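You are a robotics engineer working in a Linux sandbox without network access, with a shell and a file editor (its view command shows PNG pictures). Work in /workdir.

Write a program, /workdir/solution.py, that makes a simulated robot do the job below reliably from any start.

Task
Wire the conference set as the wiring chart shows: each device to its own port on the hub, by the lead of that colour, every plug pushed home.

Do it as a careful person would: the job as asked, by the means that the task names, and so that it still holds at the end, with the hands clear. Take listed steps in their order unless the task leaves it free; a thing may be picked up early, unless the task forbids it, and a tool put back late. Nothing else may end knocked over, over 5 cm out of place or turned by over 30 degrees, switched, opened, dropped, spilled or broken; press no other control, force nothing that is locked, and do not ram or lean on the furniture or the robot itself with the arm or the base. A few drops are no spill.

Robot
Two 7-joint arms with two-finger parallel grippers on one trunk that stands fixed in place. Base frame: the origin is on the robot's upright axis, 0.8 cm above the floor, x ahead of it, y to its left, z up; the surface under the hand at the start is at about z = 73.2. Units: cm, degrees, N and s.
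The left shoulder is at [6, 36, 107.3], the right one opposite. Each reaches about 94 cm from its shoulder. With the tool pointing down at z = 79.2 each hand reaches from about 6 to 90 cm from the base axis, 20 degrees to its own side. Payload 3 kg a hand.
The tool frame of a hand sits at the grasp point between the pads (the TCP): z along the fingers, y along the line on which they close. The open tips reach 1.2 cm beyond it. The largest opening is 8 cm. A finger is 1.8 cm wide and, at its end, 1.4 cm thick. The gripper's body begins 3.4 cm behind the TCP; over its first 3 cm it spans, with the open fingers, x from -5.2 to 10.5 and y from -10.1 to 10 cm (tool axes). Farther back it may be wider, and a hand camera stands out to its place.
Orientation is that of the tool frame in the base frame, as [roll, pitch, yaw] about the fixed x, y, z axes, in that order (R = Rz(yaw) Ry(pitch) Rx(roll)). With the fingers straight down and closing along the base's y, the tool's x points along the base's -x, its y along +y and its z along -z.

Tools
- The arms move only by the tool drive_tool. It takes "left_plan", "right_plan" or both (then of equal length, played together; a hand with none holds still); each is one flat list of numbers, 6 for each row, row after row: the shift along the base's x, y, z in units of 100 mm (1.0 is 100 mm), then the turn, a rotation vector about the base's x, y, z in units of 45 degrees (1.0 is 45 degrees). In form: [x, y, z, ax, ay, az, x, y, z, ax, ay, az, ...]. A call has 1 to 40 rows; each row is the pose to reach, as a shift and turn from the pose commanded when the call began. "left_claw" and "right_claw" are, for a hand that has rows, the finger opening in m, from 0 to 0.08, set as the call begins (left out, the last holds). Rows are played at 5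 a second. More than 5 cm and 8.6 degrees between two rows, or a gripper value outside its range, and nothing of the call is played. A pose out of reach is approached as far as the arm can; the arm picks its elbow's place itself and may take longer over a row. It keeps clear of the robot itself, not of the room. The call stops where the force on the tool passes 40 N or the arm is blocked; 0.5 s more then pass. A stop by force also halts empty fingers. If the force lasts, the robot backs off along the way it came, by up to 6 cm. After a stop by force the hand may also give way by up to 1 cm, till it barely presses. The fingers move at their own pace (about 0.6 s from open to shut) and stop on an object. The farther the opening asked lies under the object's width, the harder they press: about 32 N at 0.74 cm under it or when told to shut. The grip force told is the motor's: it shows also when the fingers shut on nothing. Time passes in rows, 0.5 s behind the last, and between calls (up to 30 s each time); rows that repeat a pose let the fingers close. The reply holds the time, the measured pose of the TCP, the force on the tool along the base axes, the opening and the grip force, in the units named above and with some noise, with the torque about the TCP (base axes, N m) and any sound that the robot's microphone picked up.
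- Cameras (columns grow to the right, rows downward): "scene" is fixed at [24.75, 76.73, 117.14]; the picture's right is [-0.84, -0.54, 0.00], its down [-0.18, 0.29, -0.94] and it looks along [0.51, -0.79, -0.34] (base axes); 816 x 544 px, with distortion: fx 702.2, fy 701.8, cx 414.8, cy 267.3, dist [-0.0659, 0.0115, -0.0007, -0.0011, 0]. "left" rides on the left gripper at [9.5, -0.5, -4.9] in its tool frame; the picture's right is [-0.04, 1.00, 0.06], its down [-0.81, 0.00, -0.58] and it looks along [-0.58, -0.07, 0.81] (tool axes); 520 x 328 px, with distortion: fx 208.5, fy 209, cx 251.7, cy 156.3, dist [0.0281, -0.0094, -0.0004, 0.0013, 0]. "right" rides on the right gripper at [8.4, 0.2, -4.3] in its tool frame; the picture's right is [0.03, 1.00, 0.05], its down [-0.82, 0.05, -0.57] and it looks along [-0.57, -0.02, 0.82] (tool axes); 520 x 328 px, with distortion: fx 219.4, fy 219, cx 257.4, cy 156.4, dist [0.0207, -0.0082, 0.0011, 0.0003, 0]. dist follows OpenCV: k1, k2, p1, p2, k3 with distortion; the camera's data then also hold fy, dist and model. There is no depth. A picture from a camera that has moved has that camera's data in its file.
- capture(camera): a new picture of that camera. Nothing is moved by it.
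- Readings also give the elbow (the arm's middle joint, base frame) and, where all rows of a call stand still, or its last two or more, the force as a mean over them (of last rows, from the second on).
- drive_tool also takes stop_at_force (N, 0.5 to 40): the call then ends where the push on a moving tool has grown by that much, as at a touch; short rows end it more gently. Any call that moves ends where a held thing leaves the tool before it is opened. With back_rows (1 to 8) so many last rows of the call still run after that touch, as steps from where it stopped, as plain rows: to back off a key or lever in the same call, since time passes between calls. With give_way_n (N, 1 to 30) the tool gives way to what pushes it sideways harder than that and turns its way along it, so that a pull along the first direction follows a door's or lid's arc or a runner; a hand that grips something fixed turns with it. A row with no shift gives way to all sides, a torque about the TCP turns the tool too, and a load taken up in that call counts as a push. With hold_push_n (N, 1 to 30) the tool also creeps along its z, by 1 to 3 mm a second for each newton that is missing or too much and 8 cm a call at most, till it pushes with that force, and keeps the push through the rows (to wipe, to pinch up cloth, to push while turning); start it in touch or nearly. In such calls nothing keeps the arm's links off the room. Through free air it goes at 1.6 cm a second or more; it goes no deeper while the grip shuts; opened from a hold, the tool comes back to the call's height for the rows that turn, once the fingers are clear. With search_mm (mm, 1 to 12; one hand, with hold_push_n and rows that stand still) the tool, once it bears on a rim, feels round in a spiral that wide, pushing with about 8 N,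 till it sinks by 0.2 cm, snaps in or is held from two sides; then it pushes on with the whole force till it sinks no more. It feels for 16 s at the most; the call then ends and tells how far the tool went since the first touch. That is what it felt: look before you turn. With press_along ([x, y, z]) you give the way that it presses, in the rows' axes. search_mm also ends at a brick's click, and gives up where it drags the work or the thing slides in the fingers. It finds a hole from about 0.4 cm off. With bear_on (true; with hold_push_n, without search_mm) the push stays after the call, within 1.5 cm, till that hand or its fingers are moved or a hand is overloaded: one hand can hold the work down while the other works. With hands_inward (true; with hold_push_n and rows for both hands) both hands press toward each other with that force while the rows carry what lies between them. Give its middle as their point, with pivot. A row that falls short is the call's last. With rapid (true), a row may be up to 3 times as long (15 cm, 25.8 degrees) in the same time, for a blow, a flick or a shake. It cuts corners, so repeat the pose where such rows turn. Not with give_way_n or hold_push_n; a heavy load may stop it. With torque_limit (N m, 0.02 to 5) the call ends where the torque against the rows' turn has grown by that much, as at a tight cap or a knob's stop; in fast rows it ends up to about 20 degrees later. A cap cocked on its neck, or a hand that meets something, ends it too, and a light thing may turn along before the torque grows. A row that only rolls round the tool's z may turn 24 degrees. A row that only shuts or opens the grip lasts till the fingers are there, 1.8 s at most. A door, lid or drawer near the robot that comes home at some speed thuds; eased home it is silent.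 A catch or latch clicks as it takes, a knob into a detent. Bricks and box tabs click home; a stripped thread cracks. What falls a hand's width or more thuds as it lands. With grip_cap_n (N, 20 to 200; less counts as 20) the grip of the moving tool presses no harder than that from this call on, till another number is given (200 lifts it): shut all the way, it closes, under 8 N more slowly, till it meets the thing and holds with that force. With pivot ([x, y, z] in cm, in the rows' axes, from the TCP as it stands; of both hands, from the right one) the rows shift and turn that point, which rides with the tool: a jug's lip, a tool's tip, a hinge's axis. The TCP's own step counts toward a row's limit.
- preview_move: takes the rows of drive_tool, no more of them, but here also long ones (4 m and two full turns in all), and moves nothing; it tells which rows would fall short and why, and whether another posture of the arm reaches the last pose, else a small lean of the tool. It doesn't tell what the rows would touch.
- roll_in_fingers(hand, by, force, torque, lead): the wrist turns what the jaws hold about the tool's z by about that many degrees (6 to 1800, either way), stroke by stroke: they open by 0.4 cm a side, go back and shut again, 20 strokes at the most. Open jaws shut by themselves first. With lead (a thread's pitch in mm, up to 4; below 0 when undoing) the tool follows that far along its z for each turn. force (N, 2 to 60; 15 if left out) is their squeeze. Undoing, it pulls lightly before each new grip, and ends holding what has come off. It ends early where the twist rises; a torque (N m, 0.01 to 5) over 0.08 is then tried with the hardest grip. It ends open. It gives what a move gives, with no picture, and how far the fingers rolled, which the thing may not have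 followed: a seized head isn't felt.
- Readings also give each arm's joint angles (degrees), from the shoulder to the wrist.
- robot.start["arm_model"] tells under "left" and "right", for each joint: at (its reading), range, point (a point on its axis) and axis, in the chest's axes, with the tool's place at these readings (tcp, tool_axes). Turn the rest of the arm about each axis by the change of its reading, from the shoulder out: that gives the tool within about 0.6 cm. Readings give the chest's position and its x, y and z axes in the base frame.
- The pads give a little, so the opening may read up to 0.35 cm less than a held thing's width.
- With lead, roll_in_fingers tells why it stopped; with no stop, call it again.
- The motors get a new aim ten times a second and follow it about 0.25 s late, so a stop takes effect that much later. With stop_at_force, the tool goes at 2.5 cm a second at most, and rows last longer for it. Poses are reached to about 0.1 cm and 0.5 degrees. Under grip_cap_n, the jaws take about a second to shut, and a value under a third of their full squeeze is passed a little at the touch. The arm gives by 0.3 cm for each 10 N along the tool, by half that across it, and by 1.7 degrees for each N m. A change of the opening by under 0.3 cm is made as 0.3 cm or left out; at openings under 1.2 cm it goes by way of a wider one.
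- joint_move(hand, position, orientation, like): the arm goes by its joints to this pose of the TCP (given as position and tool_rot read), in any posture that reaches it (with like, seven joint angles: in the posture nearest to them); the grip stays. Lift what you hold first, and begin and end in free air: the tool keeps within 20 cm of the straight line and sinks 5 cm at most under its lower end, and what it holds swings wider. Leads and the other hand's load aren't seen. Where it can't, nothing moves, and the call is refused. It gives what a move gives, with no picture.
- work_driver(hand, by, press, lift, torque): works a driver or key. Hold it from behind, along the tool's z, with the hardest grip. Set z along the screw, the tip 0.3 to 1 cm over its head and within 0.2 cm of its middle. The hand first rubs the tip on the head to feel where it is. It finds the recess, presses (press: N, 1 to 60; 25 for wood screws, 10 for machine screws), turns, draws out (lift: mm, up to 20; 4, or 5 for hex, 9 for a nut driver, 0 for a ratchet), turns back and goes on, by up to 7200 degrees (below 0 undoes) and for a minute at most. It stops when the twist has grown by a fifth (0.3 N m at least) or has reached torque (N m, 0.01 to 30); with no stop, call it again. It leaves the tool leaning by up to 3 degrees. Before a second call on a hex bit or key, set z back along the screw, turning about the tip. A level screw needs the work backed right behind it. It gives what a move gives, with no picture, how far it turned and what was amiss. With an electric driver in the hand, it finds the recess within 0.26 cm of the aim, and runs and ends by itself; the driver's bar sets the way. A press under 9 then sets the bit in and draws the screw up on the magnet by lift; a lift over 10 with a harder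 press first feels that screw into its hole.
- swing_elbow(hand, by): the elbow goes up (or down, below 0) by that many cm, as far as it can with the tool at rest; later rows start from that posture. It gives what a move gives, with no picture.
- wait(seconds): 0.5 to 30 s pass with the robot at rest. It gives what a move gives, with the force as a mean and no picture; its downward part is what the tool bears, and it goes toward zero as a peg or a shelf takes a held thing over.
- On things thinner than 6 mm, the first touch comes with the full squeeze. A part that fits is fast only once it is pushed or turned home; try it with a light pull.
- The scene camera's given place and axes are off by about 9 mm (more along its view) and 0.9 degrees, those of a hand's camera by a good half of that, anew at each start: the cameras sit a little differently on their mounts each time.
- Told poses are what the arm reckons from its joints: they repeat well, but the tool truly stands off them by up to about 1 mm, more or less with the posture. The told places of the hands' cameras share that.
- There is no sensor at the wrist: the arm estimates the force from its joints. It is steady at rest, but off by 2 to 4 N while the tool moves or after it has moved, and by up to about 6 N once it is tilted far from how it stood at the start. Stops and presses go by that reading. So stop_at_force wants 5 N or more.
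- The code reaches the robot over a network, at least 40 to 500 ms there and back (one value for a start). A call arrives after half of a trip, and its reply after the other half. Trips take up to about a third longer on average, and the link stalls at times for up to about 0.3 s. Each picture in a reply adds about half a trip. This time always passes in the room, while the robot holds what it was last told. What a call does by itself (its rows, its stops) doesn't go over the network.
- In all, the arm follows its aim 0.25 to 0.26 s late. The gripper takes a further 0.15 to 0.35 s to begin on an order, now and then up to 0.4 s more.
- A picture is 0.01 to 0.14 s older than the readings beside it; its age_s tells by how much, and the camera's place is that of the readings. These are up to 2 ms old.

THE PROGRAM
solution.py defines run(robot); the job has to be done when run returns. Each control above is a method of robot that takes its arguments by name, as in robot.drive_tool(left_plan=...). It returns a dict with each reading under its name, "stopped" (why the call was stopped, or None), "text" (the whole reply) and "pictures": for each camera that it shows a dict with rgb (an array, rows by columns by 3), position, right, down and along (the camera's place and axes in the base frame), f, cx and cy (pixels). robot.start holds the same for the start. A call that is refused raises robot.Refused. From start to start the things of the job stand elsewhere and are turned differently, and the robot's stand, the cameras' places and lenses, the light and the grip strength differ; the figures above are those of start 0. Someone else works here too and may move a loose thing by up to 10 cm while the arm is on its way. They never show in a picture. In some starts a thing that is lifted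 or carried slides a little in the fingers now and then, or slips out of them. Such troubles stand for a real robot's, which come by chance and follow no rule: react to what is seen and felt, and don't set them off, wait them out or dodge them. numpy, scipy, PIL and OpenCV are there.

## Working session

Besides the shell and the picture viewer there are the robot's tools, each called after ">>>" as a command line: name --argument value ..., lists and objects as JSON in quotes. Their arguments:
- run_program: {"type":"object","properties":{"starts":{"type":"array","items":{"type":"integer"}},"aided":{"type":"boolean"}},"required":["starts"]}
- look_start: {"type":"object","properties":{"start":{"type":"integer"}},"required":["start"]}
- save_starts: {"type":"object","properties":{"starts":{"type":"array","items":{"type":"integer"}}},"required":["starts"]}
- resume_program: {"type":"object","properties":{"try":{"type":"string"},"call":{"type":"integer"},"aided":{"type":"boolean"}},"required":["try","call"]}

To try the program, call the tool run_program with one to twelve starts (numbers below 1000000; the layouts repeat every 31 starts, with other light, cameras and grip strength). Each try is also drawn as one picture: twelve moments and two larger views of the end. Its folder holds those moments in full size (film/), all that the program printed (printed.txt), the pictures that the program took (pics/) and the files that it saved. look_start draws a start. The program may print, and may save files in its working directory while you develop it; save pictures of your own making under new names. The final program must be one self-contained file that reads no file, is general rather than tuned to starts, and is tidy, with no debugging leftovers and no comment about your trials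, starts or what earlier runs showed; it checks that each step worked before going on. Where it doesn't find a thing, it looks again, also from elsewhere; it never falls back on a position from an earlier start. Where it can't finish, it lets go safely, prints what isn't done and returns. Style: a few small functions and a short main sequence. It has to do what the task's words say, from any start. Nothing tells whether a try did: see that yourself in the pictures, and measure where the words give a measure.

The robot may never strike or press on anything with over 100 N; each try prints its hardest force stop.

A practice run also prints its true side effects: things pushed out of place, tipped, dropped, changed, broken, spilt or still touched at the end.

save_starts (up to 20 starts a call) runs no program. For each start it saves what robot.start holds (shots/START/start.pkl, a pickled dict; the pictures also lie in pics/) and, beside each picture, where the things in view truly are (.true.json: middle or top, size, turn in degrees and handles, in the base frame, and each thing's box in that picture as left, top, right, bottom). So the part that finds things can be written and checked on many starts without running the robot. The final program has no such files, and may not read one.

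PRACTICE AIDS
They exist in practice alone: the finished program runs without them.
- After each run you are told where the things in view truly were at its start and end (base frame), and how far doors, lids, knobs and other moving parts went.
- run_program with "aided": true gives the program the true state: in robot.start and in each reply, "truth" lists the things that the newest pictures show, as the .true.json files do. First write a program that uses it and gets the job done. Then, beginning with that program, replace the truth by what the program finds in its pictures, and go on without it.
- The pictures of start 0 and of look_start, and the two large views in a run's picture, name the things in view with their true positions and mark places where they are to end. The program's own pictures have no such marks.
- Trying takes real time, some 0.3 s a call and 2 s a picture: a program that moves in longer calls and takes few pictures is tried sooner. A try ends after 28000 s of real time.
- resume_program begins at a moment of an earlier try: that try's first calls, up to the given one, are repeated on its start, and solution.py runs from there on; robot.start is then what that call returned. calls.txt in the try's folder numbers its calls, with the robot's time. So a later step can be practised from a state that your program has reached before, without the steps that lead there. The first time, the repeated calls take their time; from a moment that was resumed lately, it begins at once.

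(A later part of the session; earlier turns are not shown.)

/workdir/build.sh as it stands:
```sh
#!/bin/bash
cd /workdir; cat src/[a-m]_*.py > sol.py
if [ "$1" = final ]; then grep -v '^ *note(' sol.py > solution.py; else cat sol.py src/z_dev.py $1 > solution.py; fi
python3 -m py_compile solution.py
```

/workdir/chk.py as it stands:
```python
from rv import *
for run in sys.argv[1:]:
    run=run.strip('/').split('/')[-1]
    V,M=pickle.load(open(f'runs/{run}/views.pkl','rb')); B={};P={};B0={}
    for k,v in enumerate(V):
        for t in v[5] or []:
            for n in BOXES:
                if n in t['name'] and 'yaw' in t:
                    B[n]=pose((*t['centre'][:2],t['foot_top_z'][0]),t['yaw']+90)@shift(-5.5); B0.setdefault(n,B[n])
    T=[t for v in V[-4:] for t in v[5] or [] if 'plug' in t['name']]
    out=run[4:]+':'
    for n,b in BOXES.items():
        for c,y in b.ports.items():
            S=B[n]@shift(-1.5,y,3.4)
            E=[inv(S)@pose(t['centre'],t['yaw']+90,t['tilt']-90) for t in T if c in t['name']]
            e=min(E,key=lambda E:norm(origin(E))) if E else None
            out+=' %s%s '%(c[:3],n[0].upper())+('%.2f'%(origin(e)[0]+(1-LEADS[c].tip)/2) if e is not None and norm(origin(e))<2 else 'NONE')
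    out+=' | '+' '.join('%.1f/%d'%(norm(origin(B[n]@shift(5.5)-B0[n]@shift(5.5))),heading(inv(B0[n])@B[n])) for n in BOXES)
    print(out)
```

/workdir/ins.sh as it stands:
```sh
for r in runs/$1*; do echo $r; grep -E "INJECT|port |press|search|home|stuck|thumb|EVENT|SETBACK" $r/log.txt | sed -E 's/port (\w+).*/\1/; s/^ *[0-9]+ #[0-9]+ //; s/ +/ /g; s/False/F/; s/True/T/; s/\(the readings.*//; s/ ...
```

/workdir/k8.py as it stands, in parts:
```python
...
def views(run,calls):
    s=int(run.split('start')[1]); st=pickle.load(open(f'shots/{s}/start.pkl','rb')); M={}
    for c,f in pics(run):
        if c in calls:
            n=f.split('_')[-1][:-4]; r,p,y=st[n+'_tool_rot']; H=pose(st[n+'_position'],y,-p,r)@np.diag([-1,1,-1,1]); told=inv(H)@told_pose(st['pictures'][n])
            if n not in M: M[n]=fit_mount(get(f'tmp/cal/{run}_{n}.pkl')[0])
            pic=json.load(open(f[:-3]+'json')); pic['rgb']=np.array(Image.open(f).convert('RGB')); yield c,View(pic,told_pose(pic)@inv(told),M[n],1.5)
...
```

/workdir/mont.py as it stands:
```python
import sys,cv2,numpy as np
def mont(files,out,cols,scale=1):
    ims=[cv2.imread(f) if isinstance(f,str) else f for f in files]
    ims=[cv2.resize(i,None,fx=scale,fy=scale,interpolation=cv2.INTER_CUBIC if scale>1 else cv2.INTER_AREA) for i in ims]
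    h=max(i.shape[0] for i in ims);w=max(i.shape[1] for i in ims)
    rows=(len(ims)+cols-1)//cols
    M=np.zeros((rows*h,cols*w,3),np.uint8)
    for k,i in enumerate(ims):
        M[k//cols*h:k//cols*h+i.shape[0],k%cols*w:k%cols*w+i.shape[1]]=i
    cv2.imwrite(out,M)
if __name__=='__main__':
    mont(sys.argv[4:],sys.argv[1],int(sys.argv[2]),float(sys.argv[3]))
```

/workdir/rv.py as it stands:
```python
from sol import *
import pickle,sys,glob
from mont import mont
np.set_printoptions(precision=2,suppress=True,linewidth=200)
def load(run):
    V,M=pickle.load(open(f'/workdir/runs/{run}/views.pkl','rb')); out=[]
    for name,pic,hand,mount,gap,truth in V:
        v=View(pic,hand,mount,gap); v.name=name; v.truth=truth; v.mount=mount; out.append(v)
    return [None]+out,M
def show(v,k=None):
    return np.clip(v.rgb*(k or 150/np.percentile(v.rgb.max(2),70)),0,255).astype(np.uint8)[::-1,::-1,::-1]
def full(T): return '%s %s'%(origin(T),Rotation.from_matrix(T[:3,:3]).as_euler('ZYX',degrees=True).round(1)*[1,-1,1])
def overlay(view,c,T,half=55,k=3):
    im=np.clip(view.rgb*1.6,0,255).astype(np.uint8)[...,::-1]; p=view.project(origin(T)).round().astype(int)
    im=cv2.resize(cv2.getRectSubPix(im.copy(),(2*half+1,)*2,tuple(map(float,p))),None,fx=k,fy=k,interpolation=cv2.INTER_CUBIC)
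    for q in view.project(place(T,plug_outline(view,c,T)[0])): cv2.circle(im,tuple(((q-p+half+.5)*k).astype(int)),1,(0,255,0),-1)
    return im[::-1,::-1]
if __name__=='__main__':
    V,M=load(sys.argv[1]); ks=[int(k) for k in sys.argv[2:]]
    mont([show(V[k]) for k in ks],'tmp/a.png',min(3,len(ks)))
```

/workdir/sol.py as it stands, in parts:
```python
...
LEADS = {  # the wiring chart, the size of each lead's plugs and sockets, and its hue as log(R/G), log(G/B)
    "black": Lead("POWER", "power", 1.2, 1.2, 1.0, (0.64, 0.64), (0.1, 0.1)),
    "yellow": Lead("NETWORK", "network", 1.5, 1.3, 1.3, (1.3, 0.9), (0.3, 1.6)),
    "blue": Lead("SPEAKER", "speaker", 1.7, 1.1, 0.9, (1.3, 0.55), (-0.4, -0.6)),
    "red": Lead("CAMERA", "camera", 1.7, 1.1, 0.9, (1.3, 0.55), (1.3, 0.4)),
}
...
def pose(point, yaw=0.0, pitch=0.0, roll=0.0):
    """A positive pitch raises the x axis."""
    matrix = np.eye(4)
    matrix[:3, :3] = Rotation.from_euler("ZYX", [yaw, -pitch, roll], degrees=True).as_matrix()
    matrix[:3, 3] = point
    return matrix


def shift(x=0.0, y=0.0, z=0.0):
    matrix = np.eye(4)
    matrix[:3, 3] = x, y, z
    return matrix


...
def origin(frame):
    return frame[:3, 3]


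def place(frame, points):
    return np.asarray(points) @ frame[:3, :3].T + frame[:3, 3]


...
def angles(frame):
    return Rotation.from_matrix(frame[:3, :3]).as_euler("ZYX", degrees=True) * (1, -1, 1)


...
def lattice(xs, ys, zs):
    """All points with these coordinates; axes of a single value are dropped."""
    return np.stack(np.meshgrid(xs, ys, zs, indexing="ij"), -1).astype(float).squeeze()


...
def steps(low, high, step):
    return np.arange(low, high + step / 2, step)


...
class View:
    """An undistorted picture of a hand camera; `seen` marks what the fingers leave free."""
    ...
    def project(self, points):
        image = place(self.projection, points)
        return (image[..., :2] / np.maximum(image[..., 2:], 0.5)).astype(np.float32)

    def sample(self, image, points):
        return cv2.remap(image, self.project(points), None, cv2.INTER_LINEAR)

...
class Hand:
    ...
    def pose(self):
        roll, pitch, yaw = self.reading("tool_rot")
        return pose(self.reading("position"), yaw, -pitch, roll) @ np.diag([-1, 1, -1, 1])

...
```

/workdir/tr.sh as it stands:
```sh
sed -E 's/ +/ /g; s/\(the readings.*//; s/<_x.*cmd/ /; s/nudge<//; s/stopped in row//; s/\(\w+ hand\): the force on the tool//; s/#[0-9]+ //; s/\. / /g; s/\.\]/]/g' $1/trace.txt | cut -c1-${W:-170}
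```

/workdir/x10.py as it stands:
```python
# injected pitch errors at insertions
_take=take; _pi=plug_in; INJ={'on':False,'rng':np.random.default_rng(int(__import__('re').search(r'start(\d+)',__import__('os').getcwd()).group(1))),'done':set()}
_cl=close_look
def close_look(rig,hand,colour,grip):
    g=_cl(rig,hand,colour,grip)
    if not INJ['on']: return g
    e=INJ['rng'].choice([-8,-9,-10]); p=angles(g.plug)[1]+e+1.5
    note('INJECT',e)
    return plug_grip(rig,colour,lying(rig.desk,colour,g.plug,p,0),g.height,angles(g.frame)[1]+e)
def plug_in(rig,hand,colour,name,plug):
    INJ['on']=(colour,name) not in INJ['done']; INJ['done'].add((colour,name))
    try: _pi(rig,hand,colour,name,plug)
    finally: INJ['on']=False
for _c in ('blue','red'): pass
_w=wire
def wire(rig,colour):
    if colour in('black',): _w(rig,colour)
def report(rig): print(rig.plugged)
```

```bash
cd /workdir; grep -n -E "camera" runs/055_start153/log.txt | cut -c1-200; t=$(grep thumb runs/055_start153/log.txt | awk '{print $1}'); W=200 bash tr.sh runs/055_start153 | awk -v t=$t '$1>t-50 && $1<t+5'; t=$(grep "push camera" runs/055_start153/log.txt | awk '{print $1}'); W=200 bash tr.sh runs/055_start153 | awk -v t=$t '$1>t-12 && $1<t+2'
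```

```text
5:  89 #20 box camera <24.65 -33.94 0.13|-10.5 -0.0 0.0> 0.92 0.98 ERR <0.05 0.02 0.05|-1.0 -0.0 0.0>
20: 300 #42 box camera <24.64 -33.93 0.15|-10.5 -0.0 0.0> 0.94 0.98 ERR <0.04 0.02 0.06|-1.0 -0.0 0.0>
21: 320 #42 push camera 24.37 [-17.2  -3.4   4.6]
22: 329 #44 box camera <24.87 -34.44 0.12|-6.2 -0.0 0.0> 0.93 0.97 ERR <0.11 0.00 0.04|0.3 -0.0 0.0>
142:1551 #145 port camera <24.87 -34.43 0.13|-6.2 -0.0 0.0> 0.99 ERR <0.11 0.01 0.04|0.3 -0.0 0.0>
1557.1 r press<push_home<plug_in cmd [ 0.23 -0.03 0 ] <21.86 -34.04 4.44|-6.1 15.6 0.0> F [-4 -1 -1] T [ 0.1 -0.1 0.3] g 1.59 
1558.4 r press<push_home<plug_in cmd [ 0.22 -0.02 0 ] <22.07 -34.10 4.37|-6.1 15.5 0.0> F [-5 -2 -2] T [ 0 -0.1 0.3] g 1.59 
1559.6 r press<push_home<plug_in cmd [ 0.21 -0.02 0 ] <22.16 -34.08 4.37|-6.1 15.4 -0.0> F [-8 -2 -3] T [-0 -0.2 0.3] g 1.59 
1560.7 r press<push_home<plug_in cmd [ 0.16 -0.05 -0.03] <22.23 -34.11 4.37|-6.1 15.4 -0.0> F [-12 -1 -2] T [-0.1 -0.2 0.3] g 1.59 
1561.8 r press<push_home<plug_in cmd [ 0.12 -0.04 -0.01] <22.34 -34.13 4.39|-6.0 15.4 -0.0> F [-13 -1 -1] T [-0.1 -0.1 0.3] g 1.59 
1562.9 r press<push_home<plug_in cmd [ 0.12 -0.03 -0.01] <22.34 -34.14 4.40|-6.0 15.3 -0.0> F [-15 -1 -0] T [-0 -0.1 0.3] g 1.59 
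1563.9 r press<push_home<plug_in cmd [ 0.12 -0.03 -0 ] <22.47 -34.16 4.39|-6.0 15.3 -0.0> F [-15 -0 -0] T [ 0 -0.1 0.4] g 1.59 
1565.0 r press<push_home<plug_in cmd [ 0.12 -0.03 -0 ] <22.47 -34.17 4.39|-6.0 15.2 0.0> F [-18 0 0] T [ 0 -0.2 0.4] g 1.59 
1566.1 r press<push_home<plug_in cmd [ 0.12 -0.03 0 ] <22.47 -34.17 4.40|-5.9 15.2 0.0> F [-20 1 1] T [ 0 -0.1 0.4] g 1.59 
1567.2 r press<push_home<plug_in cmd [ 0.16 -0.03 0.01] <22.55 -34.29 4.37|-6.1 15.0 0.0> F [-25 -1 3] T [ 0.1 -0 0.2] g 1.59 
1568.3 r press<push_home<plug_in cmd [ 0.12 -0.04 0.03] <22.73 -34.44 4.34|-6.7 14.8 0.0> F [-22 -3 1] T [0.2 0.1 0.2] g 1.63 
1569.4 r press<push_home<plug_in cmd [ 0.14 -0.06 0.01] <22.73 -34.45 4.34|-6.7 14.8 0.0> F [-26 -3 2] T [0.2 0 0.2] g 1.63 
1570.5 r press<push_home<plug_in cmd [ 0.12 -0.06 0.02] <22.87 -34.60 4.32|-6.8 14.7 0.0> F [-25 -4 2] T [0.1 0 0.2] g 1.63 
1571.6 r press<push_home<plug_in cmd [ 0.12 -0.08 0.01] <22.93 -34.73 4.30|-6.6 14.6 -0.0> F [-27 -3 1] T [0 0.1 0.2] g 1.63 
1572.6 r press<push_home<plug_in cmd [ 0.12 -0.07 0.01] <22.97 -34.81 4.31|-6.6 14.5 -0.0> F [-29 -4 1] T [0.1 0.1 0.2] g 1.63 
1573.7 r press<push_home<plug_in cmd [ 0.12 -0.08 0.01] <23.04 -34.91 4.29|-6.7 14.4 -0.1> F [-32 -4 3] T [0.1 0.1 0.1] g 1.63 
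1575.0 r unload<push_home<plug_in cmd [-0.48 0.05 0 ] <23.04 -34.91 4.29|-6.7 14.5 0.0> F [-16 -4 -1] T [0.2 0.3 0 ] g 1.63 
1576.1 r unload<push_home<plug_in cmd [-0.24 0.03 0 ] <23.04 -34.91 4.29|-6.7 14.7 0.1> F [-7 -6 -3] T [0.2 0.3 0.1] g 1.63 
1579.0 r withdraw<plug_in<connect cmd [-1.59 0.17 0 ] <21.75 -34.53 4.30|-6.6 15.3 0.2> F [ 4 -4 -5] T [0.5 0.4 0.4] g 1.63 
1581.1 r withdraw<plug_in<connect cmd [ 0 0 -0.7] <21.75 -34.53 4.29|-6.6 15.5 0.2> F [ 1 -3 1] T [0.4 0.4 0.4] g 1.63  7  changed by as much as was asked; the commanded pose now lies on the row's lin
1582.3 r press<free_jam<plug_in cmd [ 0.23 -0.03 0 ] <21.75 -34.53 4.30|-6.6 15.4 0.2> F [-3 -3 2] T [0.4 0.3 0.4] g 1.63 
1583.4 r press<free_jam<plug_in cmd [ 0.17 -0.02 0 ] <21.75 -34.53 4.30|-6.6 15.3 0.2> F [-6 -3 2] T [0.6 0.4 0.4] g 1.63 
1584.5 r press<free_jam<plug_in cmd [ 0.13 -0.01 0 ] <21.79 -34.53 4.30|-6.7 15.2 0.2> F [-10 -4 3] T [0.6 0.3 0.4] g 1.63 
1585.6 r press<free_jam<plug_in cmd [ 0.12 -0.06 0.03] <21.95 -34.52 4.30|-6.6 15.1 0.2> F [-10 -2 2] T [0.5 0.2 0.5] g 1.63 
1586.7 r press<free_jam<plug_in cmd [ 0.12 -0.04 0.02] <22.02 -34.56 4.28|-6.5 15.1 0.2> F [-11 -2 2] T [0.5 0.2 0.3] g 1.63 
1587.7 r press<free_jam<plug_in cmd [ 0.12 -0.04 0.02] <22.22 -34.57 4.30|-6.5 15.0 0.2> F [-9 -2 -0] T [0.3 0.1 0.3] g 1.63 
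1588.8 r press<free_jam<plug_in cmd [ 0.12 -0.04 -0 ] <22.33 -34.62 4.28|-6.5 15.0 0.2> F [-9 -2 -0] T [0.3 0 0.3] g 1.63 
1589.9 r press<free_jam<plug_in cmd [ 0.12 -0.04 -0 ] <22.44 -34.65 4.28|-6.4 15.0 0.2> F [-10 -1 1] T [ 0 -0 0.4] g 1.63 
1591.0 r press<free_jam<plug_in cmd [ 0.12 -0.04 0.01] <22.61 -34.68 4.28|-6.4 15.0 0.2> F [-8 -1 0] T [0.3 0.1 0.3] g 1.63 
1592.1 r press<free_jam<plug_in cmd [ 0.12 -0.03 0 ] <22.61 -34.68 4.28|-6.4 15.0 0.2> F [-11 -0 1] T [0.3 0 0.3] g 1.63 
1593.2 r press<free_jam<plug_in cmd [ 0.12 -0.02 0.01] <22.76 -34.72 4.28|-6.4 15.0 0.2> F [-10 -1 0] T [0.3 0.2 0.4] g 1.63 
1594.2 r press<free_jam<plug_in cmd [ 0.12 -0.04 0 ] <22.95 -34.72 4.28|-6.4 15.0 0.2> F [-10 -1 0] T [0.3 0.1 0.3] g 1.63 
1595.3 r press<free_jam<plug_in cmd [ 0.12 -0.03 0 ] <23.03 -34.77 4.29|-6.3 15.1 0.2> F [-12 0 1] T [ 0.3 -0.1 0.5] g 1.63 
1596.4 r press<free_jam<plug_in cmd [ 0.12 -0.02 0.01] <23.07 -34.80 4.29|-6.4 15.0 0.1> F [-17 -1 2] T [ 0.3 -0.1 0.4] g 1.63 
1597.5 r unload<free_jam<plug_in cmd [-0.25 0.03 0 ] <23.07 -34.84 4.29|-6.4 15.0 0.2> F [-6 -2 -1] T [0.2 0 0.4] g 1.63 
1598.4 r unload<free_jam<plug_in cmd [-0.1 0.01 0 ] <23.07 -34.84 4.29|-6.4 15.1 0.2> F [-2 0 -2] T [0.3 0.1 0.4] g 1.63 
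1599.9 r set_gap<free_jam<plug_in<connect cmd [0 0 0] <23.09 -34.97 4.38|-6.3 15.5 0.0> F [-2 -1 -1] T [ 0.2 -0.1 0.3] g 2.52 
1601.2 r free_jam<plug_in<connect cmd [-0.95 0.23 -0.07] <22.22 -34.74 4.30|-6.3 15.6 0.0> F [-1 -2 -1] T [0.3 0 0.3] g 2.52 
1602.6 r set_gap<free_jam<plug_in<connect cmd [0 0 0] <22.19 -34.72 4.31|-6.4 15.5 -0.0> F [-2 -1 -2] T [ 0.1 -0 0.2] g 1.63 
1603.7 r free_jam<plug_in<connect cmd [0 0 0.15] <22.20 -34.72 4.32|-6.3 15.3 -0.0> F [-0 -1 -5] T [0.2 0.1 0.2] g 1.63 
1605.4 r press<free_jam<plug_in cmd [ 0.37 -0.04 0 ] <22.22 -34.76 4.33|-6.3 15.1 -0.1> F [-10 -1 -4] T [ 0.1 -0 0.3] g 1.63 
1606.9 r press<free_jam<plug_in cmd [ 0.32 -0.05 -0.03] <22.31 -34.94 4.32|-6.5 14.9 -0.1> F [-21 -3 -0] T [0.1 0 0.3] g 1.63 SNAP 
1608.0 r unload<free_jam<plug_in cmd [-0.31 0.03 0 ] <22.31 -34.94 4.31|-6.5 15.1 -0.1> F [-11 -4 -2] T [0.1 0 0.3] g 1.63 
1608.9 r unload<free_jam<plug_in cmd [-0.16 0.02 0 ] <22.31 -34.94 4.31|-6.5 15.2 -0.1> F [-6 -3 -4] T [0.1 0 0.3] g 1.63 
1610.6 r set_gap<let_go<plug_in<connect cmd [0 0 0] <22.31 -34.95 4.32|-6.4 15.1 -0.1> F [-2 -1 -2] T [ 0.1 -0.1 0.3] g 2.81 
309.5 r press<back_box<repeat cmd [0.27 0 0 ] <21.89 -34.34 4.37|-0.1 26.8 -0.1> F [ 1 -1 -0] T [0.1 0.2 0.2] g 4.51 
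311.0 r press<back_box<repeat cmd [0.27 0 0 ] <22.15 -34.33 4.40|-0.1 26.8 -0.1> F [-0 -1 0] T [0.2 0.1 0 ] g 4.51 
312.2 r press<back_box<repeat cmd [0.26 0 0 ] <22.40 -34.34 4.37|-0.1 26.8 -0.0> F [-1 -1 -0] T [0.1 0.1 0.1] g 4.51 
313.5 r press<back_box<repeat cmd [ 0.25 -0 0 ] <22.61 -34.32 4.38|-0.1 26.8 -0.1> F [-1 -1 -0] T [0.1 0.2 0.1] g 4.51 
314.8 r press<back_box<repeat cmd [0.25 0 0 ] <22.71 -34.36 4.43|-0.6 26.6 -0.2> F [-9 -2 2] T [ 0.1 0.1 -0.1] g 4.51 
315.9 r press<back_box<repeat cmd [ 0.12 -0.02 0.02] <22.71 -34.36 4.43|-0.7 26.6 -0.2> F [-9 -2 2] T [ 0.1 0.1 -0.1] g 4.51 
317.0 r press<back_box<repeat cmd [ 0.12 -0.02 0.02] <22.83 -34.44 4.52|-0.8 26.6 -0.3> F [-11 -4 4] T [ 0 0.1 -0.3] g 4.51 
318.1 r press<back_box<repeat cmd [ 0.12 -0.03 0.04] <22.84 -34.44 4.52|-0.9 26.5 -0.4> F [-14 -3 4] T [ 0 0.1 -0.4] g 4.51 
319.2 r press<back_box<repeat cmd [ 0.12 -0.03 0.04] <23.11 -34.58 4.64|-0.9 26.6 -0.5> F [-14 -4 5] T [-0.1 -0.1 -0.2] g 4.55 
320.2 r press<back_box<repeat cmd [ 0.12 -0.04 0.05] <23.12 -34.58 4.64|-1.1 26.5 -0.5> F [-17 -4 5] T [-0.2 -0 -0.4] g 4.51 
321.3 r back_box<repeat<run cmd [-2 -0 0] <21.59 -34.46 4.58|-0.1 26.9 0.0> F [ 3 -2 1] T [0.3 0.4 0.2] g 4.51 
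```

```bash
cd /workdir; sed -i "s/    if colour in('black',): _w(rig,colour)/    _w(rig,colour)/; s/choice(\[-8,-9,-10\])/choice([-7,-9,-11,7])/" x10.py; cat x10.py | tail -5; ./build.sh x10.py
```

```text
for _c in ('blue','red'): pass
_w=wire
def wire(rig,colour):
    _w(rig,colour)
def report(rig): print(rig.plugged)
```

>>> run_program --starts '[148,137,141,144]' --aided true

```text
start 148: the program ran to its end; ended at 1739 s after 958 calls; force stops 0; side effects: none; picture: runs/056_start148/film.png
truly, at the start (base frame, cm): yellow lead middle [74.4, -8.5, 74.0]; yellow plug middle [69.1, 8.5, 74.4], turned 11.0 degrees; yellow plug middle [75.7, -26.2, 74.4], turned -169.0 degrees; black lead middle [56.8, 23.1, 74.0]; black plug middle [54.3, 40.6, 74.3], turned 1.0 degrees; black plug middle [55.1, 5.6, 74.3], turned -179.0 degrees; red lead middle [66.3, 32.6, 74.0]; red plug middle [64.0, 50.1, 74.3], turned 1.0 degrees; red plug middle [64.5, 15.2, 74.3], turned -179.0 degrees; blue lead middle [65.9, -14.8, 74.0]; blue plug middle [61.4, 2.2, 74.3], turned 8.0 degrees; blue plug middle [66.3, -32.4, 74.3], turned -172.0 degrees; camera stand middle [86.3, -20.1, 80.9], turned -82.0 degrees; speakerphone middle [84.4, -6.7, 76.7], turned -82.0 degrees; power unit middle [74.3, 47.1, 76.8], turned -84.0 degrees
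truly, at the end (base frame, cm): yellow lead middle [64.4, 22.4, 75.2]; yellow plug middle [74.5, 14.7, 77.1], turned -83.0 degrees; yellow plug middle [71.9, 32.4, 77.1], turned -82.0 degrees; black lead middle [64.6, 32.3, 75.5]; black plug middle [69.7, 46.4, 77.1], turned -81.0 degrees; black plug middle [73.4, 20.0, 77.1], turned -83.0 degrees; red lead middle [70.2, -10.0, 75.5]; red plug middle [75.8, 3.9, 77.0], turned -81.0 degrees; red plug middle [79.3, -21.7, 77.1], turned -81.0 degrees; blue lead middle [67.1, -0.5, 75.2]; blue plug middle [75.0, 9.3, 77.1], turned -83.0 degrees; blue plug middle [77.4, -7.7, 77.0], turned -82.0 degrees; power unit middle [76.7, 47.5, 76.8], turned -82.0 degrees; network box middle [78.7, 33.4, 76.8], turned -82.0 degrees; camera stand middle [86.2, -20.6, 80.9], turned -80.0 degrees
setback: the black plug missed its socket in the power box
setback: the yellow plug is not in the hand
setback: the yellow plug is not in the hand
{('black', 'hub'): True, ('black', 'power'): True, ('yellow', 'hub'): True, ('yellow', 'network'): True, ('blue', 'hub'): True, ('blue', 'speaker'): True, ('red', 'hub'): True, ('red', 'camera'): True}

start 137: the program ran to its end; ended at 1773 s after 1007 calls; force stops 0; side effects: none; picture: runs/056_start137/film.png
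truly, at the start (base frame, cm): yellow lead middle [75.6, -16.5, 73.9]; yellow plug middle [70.9, 0.9, 74.3], turned 3.0 degrees; yellow plug middle [76.8, -34.2, 74.3], turned -171.0 degrees; black lead middle [57.3, 31.1, 74.0]; black plug middle [48.7, 46.5, 74.2], turned 22.0 degrees; black plug middle [61.5, 14.1, 74.2], turned -160.0 degrees; red lead middle [62.3, 24.9, 74.0]; red plug middle [51.7, 39.1, 74.3], turned 28.0 degrees; red plug middle [69.3, 8.8, 74.2], turned -150.0 degrees; blue lead middle [67.0, -16.2, 73.9]; blue plug middle [59.6, -0.3, 74.2], turned 18.0 degrees; blue plug middle [70.3, -33.5, 74.2], turned -162.0 degrees; network box middle [73.5, 32.6, 76.7], turned -78.0 degrees
truly, at the end (base frame, cm): yellow lead middle [62.5, 21.6, 75.0]; yellow plug middle [73.0, 14.9, 77.0], turned -79.0 degrees; yellow plug middle [69.3, 31.8, 77.0], turned -78.0 degrees; black lead middle [62.4, 32.7, 75.5]; black plug middle [65.7, 47.9, 76.9], turned 103.0 degrees; black plug middle [71.7, 20.1, 77.0], turned 100.0 degrees; red lead middle [70.1, -9.7, 75.6]; red plug middle [80.3, -20.6, 76.9], turned 102.0 degrees; red plug middle [75.0, 4.2, 77.0], turned 103.0 degrees; blue lead middle [66.7, -1.2, 75.1]; blue plug middle [73.8, 9.5, 77.0], turned -78.0 degrees; blue plug middle [77.6, -7.8, 76.9], turned -78.0 degrees; power unit middle [72.6, 49.4, 76.7], turned -78.0 degrees; network box middle [76.1, 33.2, 76.7], turned -78.0 degrees
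setback: the left hand fell short
setback: the left hand met something or lost what it held
setback: the left hand met something or lost what it held
{('black', 'hub'): True, ('black', 'power'): True, ('yellow', 'hub'): True, ('yellow', 'network'): True, ('blue', 'hub'): True, ('blue', 'speaker'): True, ('red', 'hub'): True, ('red', 'camera'): True}

start 141: the program ran to its end; ended at 1661 s after 878 calls; force stops 0; side effects: none; picture: runs/056_start141/film.png
truly, at the start (base frame, cm): yellow lead middle [63.9, 5.7, 73.3]; yellow plug middle [55.4, 21.4, 73.7], turned 22.0 degrees; yellow plug middle [68.5, -11.4, 73.7], turned -158.0 degrees; black lead middle [61.1, 51.0, 73.4]; black plug middle [66.8, 67.9, 73.6], turned -7.0 degrees; black plug middle [62.5, 33.2, 73.7], turned 173.0 degrees; red lead middle [59.5, 39.0, 73.3]; red plug middle [50.9, 54.3, 73.6], turned 23.0 degrees; red plug middle [64.4, 22.2, 73.6], turned -157.0 degrees; blue lead middle [64.4, -4.6, 73.4]; blue plug middle [61.2, 12.7, 73.7], turned 5.0 degrees; blue plug middle [62.9, -22.1, 73.6], turned -177.0 degrees; network box middle [76.4, 40.9, 76.1], turned -86.0 degrees; speakerphone middle [80.2, 1.5, 76.0], turned -88.0 degrees; camera stand middle [80.9, -13.0, 80.2], turned -85.0 degrees; power unit middle [74.4, 59.3, 76.1], turned -89.0 degrees
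truly, at the end (base frame, cm): yellow lead middle [62.4, 31.3, 74.7]; yellow plug middle [71.3, 40.4, 76.5], turned -83.0 degrees; yellow plug middle [72.7, 23.9, 76.4], turned -85.0 degrees; black lead middle [63.7, 43.7, 74.9]; black plug middle [69.5, 58.9, 76.4], turned -85.0 degrees; black plug middle [72.0, 29.4, 76.4], turned -88.0 degrees; red lead middle [67.3, -0.9, 74.6]; red plug middle [75.6, -13.4, 76.4], turned -86.0 degrees; red plug middle [73.3, 13.1, 76.3], turned -84.0 degrees; blue lead middle [64.4, 9.0, 74.4]; blue plug middle [72.9, 18.6, 76.4], turned -86.0 degrees; blue plug middle [74.3, 1.2, 76.3], turned -85.0 degrees; power unit middle [76.5, 59.5, 76.1], turned -85.0 degrees; network box middle [78.1, 41.1, 76.1], turned -85.0 degrees
{('black', 'hub'): True, ('black', 'power'): True, ('yellow', 'hub'): True, ('yellow', 'network'): True, ('blue', 'hub'): True, ('blue', 'speaker'): True, ('red', 'hub'): True, ('red', 'camera'): True}

start 144: the program ran to its end; ended at 1781 s after 956 calls; force stops 2, the hardest at 40 N; side effects: none; picture: runs/056_start144/film.png
truly, at the start (base frame, cm): yellow lead middle [69.6, -38.3, 75.1]; yellow plug middle [70.3, -20.5, 75.5], turned -7.0 degrees; yellow plug middle [66.3, -55.6, 75.5], turned 173.0 degrees; black lead middle [67.7, 16.0, 75.1]; black plug middle [69.6, 33.5, 75.4], turned -13.0 degrees; black plug middle [61.7, -0.5, 75.4], turned 167.0 degrees; red lead middle [78.5, 10.9, 75.1]; red plug middle [79.8, 28.5, 75.4], turned -11.0 degrees; red plug middle [73.2, -5.8, 75.4], turned 169.0 degrees; blue lead middle [66.4, -24.2, 75.1]; blue plug middle [69.5, -6.8, 75.4], turned -12.0 degrees; blue plug middle [62.2, -41.0, 75.4], turned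 168.0 degrees; camera stand middle [76.9, -44.8, 82.0], turned -87.0 degrees; network box middle [87.2, 8.6, 78.0], turned -107.0 degrees; speakerphone middle [81.0, -31.7, 77.8], turned -101.0 degrees; power unit middle [89.5, 22.5, 78.0], turned -85.0 degrees
truly, at the end (base frame, cm): yellow lead middle [71.2, 2.3, 76.3]; yellow plug middle [82.2, 9.5, 78.2], turned -101.0 degrees; yellow plug middle [78.7, -8.3, 78.2], turned -101.0 degrees; black lead middle [75.4, 11.8, 76.8]; black plug middle [84.9, 23.6, 78.3], turned -100.0 degrees; black plug middle [79.5, -2.9, 78.2], turned -102.0 degrees; red lead middle [66.2, -29.6, 76.3]; red plug middle [71.6, -43.2, 78.1], turned -101.0 degrees; red plug middle [76.4, -18.9, 78.2], turned -98.0 degrees; blue lead middle [67.7, -20.0, 76.1]; blue plug middle [74.1, -30.3, 78.1], turned -102.0 degrees; blue plug middle [77.5, -13.6, 78.2], turned -99.0 degrees; camera stand middle [78.5, -44.5, 82.0], turned -101.0 degrees; speakerphone middle [81.1, -31.7, 77.8], turned -101.0 degrees
{('black', 'hub'): True, ('black', 'power'): True, ('yellow', 'hub'): True, ('yellow', 'network'): True, ('blue', 'hub'): True, ('blue', 'speaker'): True, ('red', 'hub'): True, ('red', 'camera'): True}
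```

```bash
cd /workdir; python3 chk.py runs/056_*; bash ins.sh 056 | sed -E 's/press (\S+) \[[^]]*\] T home \[[^]]*\] (\S+) T/ok \1 \2/' | cut -c1-420; grep -n -B4 -A1 "not in the hand" runs/056_start148/log.txt | cut -c1-170
```

```text
start137: blaH -0.06 yelH -0.02 bluH -0.16 redH -0.09 yelN -0.09 blaP -0.06 bluS 0.01 redC -0.01 | 1.3/-2 2.7/0 1.1/10 2.0/-6 0.8/0
start141: blaH -0.01 yelH 0.06 bluH -0.00 redH -0.08 yelN 0.01 blaP -0.03 bluS -0.08 redC 0.02 | 0.1/0 1.7/0 2.1/3 1.2/3 1.7/0
start144: blaH -0.19 yelH -0.10 bluH -0.06 redH -0.13 yelN -0.09 blaP -0.02 bluS -0.09 redC 0.03 | 3.4/0 1.9/6 2.3/-15 0.1/0 1.6/-13
start148: blaH -0.25 yelH -0.04 bluH -0.10 redH -0.06 yelN -0.02 blaP -0.08 bluS -0.13 redC 0.06 | 1.3/-2 0.1/0 2.4/1 0.1/0 0.5/1
runs/056_start137
EVENT ['(row 4: joint 1 at its end (1 is at the shoulder); short by 0.7 cm and 0.0 degrees)'] None <6.97 -22.20 26.15|-90.4 24.6 0.4> SETBACK the left hand fell short EVENT ['heard: thud'] None <7.83 18.73 11.64|60.2 15.2 0.6> 
 -9 hub press 0.26 [-18.5 -1.4 1. ] F home [-0.15 -0.07 -0.14] 31.98 F thumb 0.60 [-0.3 -0.06 -0.1 ] [-31.4 -3. 1.9] 1.04 F thumb 0.50 [0.48 0.11 0.18] [-30. -5.2 1.1] 1.07 F thumb 3.55 [-2.09 -0.27 -0.12] [-30.9 -4.3 2.2] 0.81 F thumb 0.40 [-0.14 0.04 -0.05] [-8.3 -1.9 1.3] 1.07 T 
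 7 power press 0.85 [-20. -3.8 2.7] F search [-0.27 -0.08 -0.13] F home [ 0.07 -0.02 -0.16] 26.98 T EVENT ['heard: thud'] stopped in row 8 (left hand): the held thing left the tool SETBACK the left hand met something or lost what it held EVENT [] stopped in row 4 (left hand): the held thing left the tool SETBACK the left hand met something or lost what it held 
 -7 hub press 0.69 [-18.6 -1.8 2. ] F home [-0.34 -0.14 0.07] 32.63 F thumb 0.60 [-0.09 -0.03 -0.09] [-10.4 -0.8 -1.3] 1.43 T 
 -9 network press 0.83 [-20.4 -2. 0.5] F home [-0.79 -0.18 -0.14] 34.25 F thumb 0.60 [0.41 0.1 0.04] [-21.7 -4.3 1. ] 1.43 T 
 7 hub ok 0.11 12.44 
 -9 speaker press 0.42 [-19. -5.2 1.6] F home [-0.29 -0.05 -0.11] 32.90 F thumb 0.60 [ 0.03 0.02 -0.04] [-16.7 -4.2 2. ] 1.61 T 
 -7 hub ok -0.34 11.14 
 -11 camera press 0.54 [-21.1 -3.9 4. ] F home [-0.28 -0.06 -0. ] 31.73 F thumb 0.60 [-0.06 0.02 0.05] [-26.3 -4.7 4.3] 1.61 T 
runs/056_start141

 -9 hub press 0.41 [-20. -0.4 0.8] F home [-0.19 -0.02 -0.21] 31.66 F thumb 0.60 [-0.21 -0.07 -0.07] [-31.7 -0.2 2.4] 1.07 F thumb 0.50 [-0.1 -0.05 0.17] [-32.3 -3.3 1.1] 1.07 F thumb 3.55 [-2.28 -0.21 -0.16] [-33.5 -2.9 2. ] 0.87 F thumb 0.40 [-0.12 -0.04 -0. ] [-12.3 -0.3 -0.1] 1.09 T 
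 -11 power press 0.44 [-18.9 -2.7 1.4] F home [-0.35 -0.09 -0.14] 31.07 F thumb 0.60 [-0.37 -0.04 -0.07] [-31.2 -4.7 2.4] 1.06 F thumb 0.50 [-0.14 -0.04 0.13] [-32.1 -5.1 -0.8] 1.06 F thumb 3.55 [-2.29 -0.18 -0.08] [-31.3 -2.8 4.5] 0.74 F thumb 0.40 [-0.01 0.04 0.04] [-10.3 -0.4 -6.5] 1.09 T 
 7 hub press 1.57 [-21.6 -0.5 2.9] F search [-0.33 0.07 0.15] T home [-0.33 0.07 0.15] 1.63 T 
 7 network press 1.43 [-20.9 -1.4 5.3] F search [-0.21 -0.11 0.18] T home [-0.21 -0.11 0.18] 2.39 T 
 7 hub press 0.99 [-18.7 -0.2 2.5] F search [-0.19 -0.18 0.33] T home [-0.19 -0.18 0.33] 1.91 T 
 -7 speaker press 0.66 [-19.5 3.9 1.9] F search [-0.34 0.22 0.02] F home [-0. 0.22 0.03] 16.14 T 
 -11 hub press 0.70 [-23. 1.9 4.3] F search [-0.45 -0.08 0.16] F home [-0.08 -0.05 0.22] 25.36 T 
 -7 camera ok -0.25 6.48 
runs/056_start144
EVENT [] stopped in row 2 (left hand): the force on the tool passed its limit at 40 N  EVENT [] stopped in row 2 (right hand): the force on the tool passed its limit at 40 N  
 -9 hub press 0.32 [-19.9 -2.5 2.8] F home [ 0.44 -0.13 -0.15] 23.92 F thumb 0.60 [ 0.54 -0.13 0.07] [-24.1 5.1 4.6] 1.09 F thumb 0.50 [ 0.24 -0.18 0.22] [-14.8 4. 0.8] 1.09 T 
 7 power press 0.80 [-18.8 2.4 3.4] F search [-0.21 0.1 0.38] F home [0.21 0.01 0.27] 16.16 T 
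 -9 hub press 0.79 [-18.6 0.3 4.7] F home [ 0.13 -0.03 0.05] 14.38 T 
 -7 network press 0.56 [-19.2 3.3 1.2] F home [ 0.16 -0.06 0.02] 20.77 T 
 7 hub press 0.67 [-18.7 -0.1 6. ] F search [-0.3 0.08 0.3 ] F home [ 0.25 -0.05 0.26] 16.90 T 
 -9 speaker press 0.50 [-19.1 -0.4 5.7] F home [ 0.27 -0.04 0.05] 20.16 T 
 -9 hub press 0.69 [-20.5 2.2 3.8] F search [-0.47 -0.02 0.12] F home [-0.06 -0.04 0.09] 20.46 T 
 -7 camera press 0.24 [-19.4 6.7 4.3] F home [ 0.31 0.11 -0.03] 25.06 T 
runs/056_start148

 -7 hub press 0.36 [-19.4 -1.2 -0.2] F home [ 0.5 0.1 -0.26] 23.61 F EVENT [] stopped in row 2 (left hand): the held thing left the tool thumb 0.60 [0.7 0.21 0.86] [-0.2 2.6 1.8] 0.00 F thumb 0.50 [0.5 0.08 0.04] [-23.3 -2.5 0. ] 1.05 F thumb 3.55 [-2.31 -0.33 -0.11] [-32.5 -3.8 4.3] 0.70 F thumb 0.40 [-0.15 -0.01 0.21] [-15.8 -1.2 -2.1] 1.05 T 
 -11 power press 0.52 [-18.8 -3. 0.8] F home [ 0.54 0. -0.26] 23.54 F SETBACK the black plug missed its socket in the power box power press 0.37 [-19.1 -3.7 2.6] F home [-0.04 -0.11 -0.01] 14.25 T 
 -9 SETBACK the yellow plug is not in the hand hub ok 0.15 11.87 
 -11 SETBACK the yellow plug is not in the hand network ok 0.09 10.01 
 7 hub press 0.89 [-18.7 0.2 3.1] F search [-0.34 -0.16 0.42] F home [ 0.25 -0.07 0.37] 17.59 T 
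 -11 speaker press 0.65 [-20.3 -4.4 2.8] F search [-0.31 -0.01 0.2 ] F home [0.29 0.08 0.14] 30.54 T 
 -7 hub press 0.07 [-17.5 -6.1 1.5] F home [ 0.09 -0.01 0. ] 17.12 T 
 -11 camera press 0.74 [-18.3 -3.9 1.8] F search [-0.45 -0.62 0.93] F home [ 0.01 -0.53 0.77] 14.58 T 
84- 962 #93 loose yel [9 2] -88 yel [ 8 36] 99 blu [ 9 -7] 87 blu [  8 -42] -87 red [ 10 -50] -88 red [  5 -16] 101
85- 973 #94 hover yellow <8.93 1.73 0.73|-90.0 -4.8 -0.6> 0.94 left 1.45 ERR <-0.13 0.06 0.13|-0.5 -2.8 -0.5>
86- 973 #94 INJECT -9
87- 980 #94 grip 1.43 <8.88 2.27 1.45|-90.0 4.8 0.1> [0.3 0.3 1.3]
88: 986 #95 SETBACK the yellow plug is not in the hand
89-1016 #99 map 10
--
100-1080 #105 loose yel [ 8 29] 102 blu [ 9 -7] 87 blu [  9 -42] -88 red [ 10 -50] -88 red [  5 -16] 101
101-1092 #106 hover yellow <8.43 29.30 0.70|103.1 -4.7 0.8> 0.95 left 1.45 ERR <-0.08 0.04 0.10|-0.4 -4.7 0.8>
102-1092 #106 INJECT -11
103-1100 #106 grip 1.43 <8.53 28.78 1.41|103.1 3.2 0.0> [-0.4 -1.5  2. ]
104:1105 #107 SETBACK the yellow plug is not in the hand
105-1137 #111 map 12
```

```bash
cd /workdir; cat rv.py | head -30; cat > k10.py <<'E'
from rv import *
import re
ims=[]
for run in sys.argv[1:]:
    V,M=pickle.load(open(f'runs/{run}/views.pkl','rb'))
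    for k in (95,107):
        n,p,h,m,g,t=V[k-1]; v=View(p,h,m,g)
        tt=min((q for q in t if 'yellow plug' in q['name']),key=lambda q:norm(q['centre']-origin(h)))
        P=pose(tt['centre'],tt['yaw']+90,tt['tilt']-90)@shift((1-LEADS['yellow'].tip)/2)
        print(inv(h)@P, angles(inv(h)@P))
        im=cv2.resize(v.rgb.clip(0,255).astype(np.uint8),None,fx=2,fy=2)
        for e in (0,-10):
            Q=P@pose((0,0,0),0,e)
            sl=place(Q, lattice(steps(-2.2, -1.4, 0.1), steps(-0.2, 0.2, 0.1), 0.1))
            c=np.median(v.sample(v.rgb, sl), axis=(0, 1)); print(c,-np.diff(np.log(c+4)))
            for q in v.project(sl).reshape(-1,2): cv2.circle(im,tuple((q*2).astype(int).tolist()),1,(255,0,255) if e else (0,255,0),-1)
        ims.append(im[:,200:840])
cv2.imwrite('tmp/a.png',np.hstack(ims)[...,::-1])
E
python3 k10.py 056_start148
```

```text
from sol import *
import pickle,sys,glob
from mont import mont
np.set_printoptions(precision=2,suppress=True,linewidth=200)
def load(run):
    V,M=pickle.load(open(f'/workdir/runs/{run}/views.pkl','rb')); out=[]
    for name,pic,hand,mount,gap,truth in V:
        v=View(pic,hand,mount,gap); v.name=name; v.truth=truth; v.mount=mount; out.append(v)
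    return [None]+out,M
def show(v,k=None):
    return np.clip(v.rgb*(k or 150/np.percentile(v.rgb.max(2),70)),0,255).astype(np.uint8)[::-1,::-1,::-1]
def full(T): return '%s %s'%(origin(T),Rotation.from_matrix(T[:3,:3]).as_euler('ZYX',degrees=True).round(1)*[1,-1,1])
def overlay(view,c,T,half=55,k=3):
    im=np.clip(view.rgb*1.6,0,255).astype(np.uint8)[...,::-1]; p=view.project(origin(T)).round().astype(int)
    im=cv2.resize(cv2.getRectSubPix(im.copy(),(2*half+1,)*2,tuple(map(float,p))),None,fx=k,fy=k,interpolation=cv2.INTER_CUBIC)
    for q in view.project(place(T,plug_outline(view,c,T)[0])): cv2.circle(im,tuple(((q-p+half+.5)*k).astype(int)),1,(0,255,0),-1)
    return im[::-1,::-1]
if __name__=='__main__':
    V,M=load(sys.argv[1]); ks=[int(k) for k in sys.argv[2:]]
    mont([show(V[k]) for k in ks],'tmp/a.png',min(3,len(ks)))
[[ 0.99  0.01  0.11  0.51]
 [-0.01  1.    0.   -0.01]
 [-0.11 -0.    0.99 -0.91]
 [ 0.    0.    0.    1.  ]] [-0.48 -6.42 -0.11]
[68.52 41.    0.81] [0.48 2.24]
[52.48 32.95  0.61] [0.42 2.08]
[[ 1.   -0.    0.06  0.53]
 [ 0.    1.   -0.01 -0.01]
 [-0.06  0.01  1.   -0.91]
 [ 0.    0.    0.    1.  ]] [ 0.21 -3.2   0.56]
[65.25 39.63  0.62] [0.46 2.25]
[52.62 33.67  0.81] [0.41 2.06]
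```

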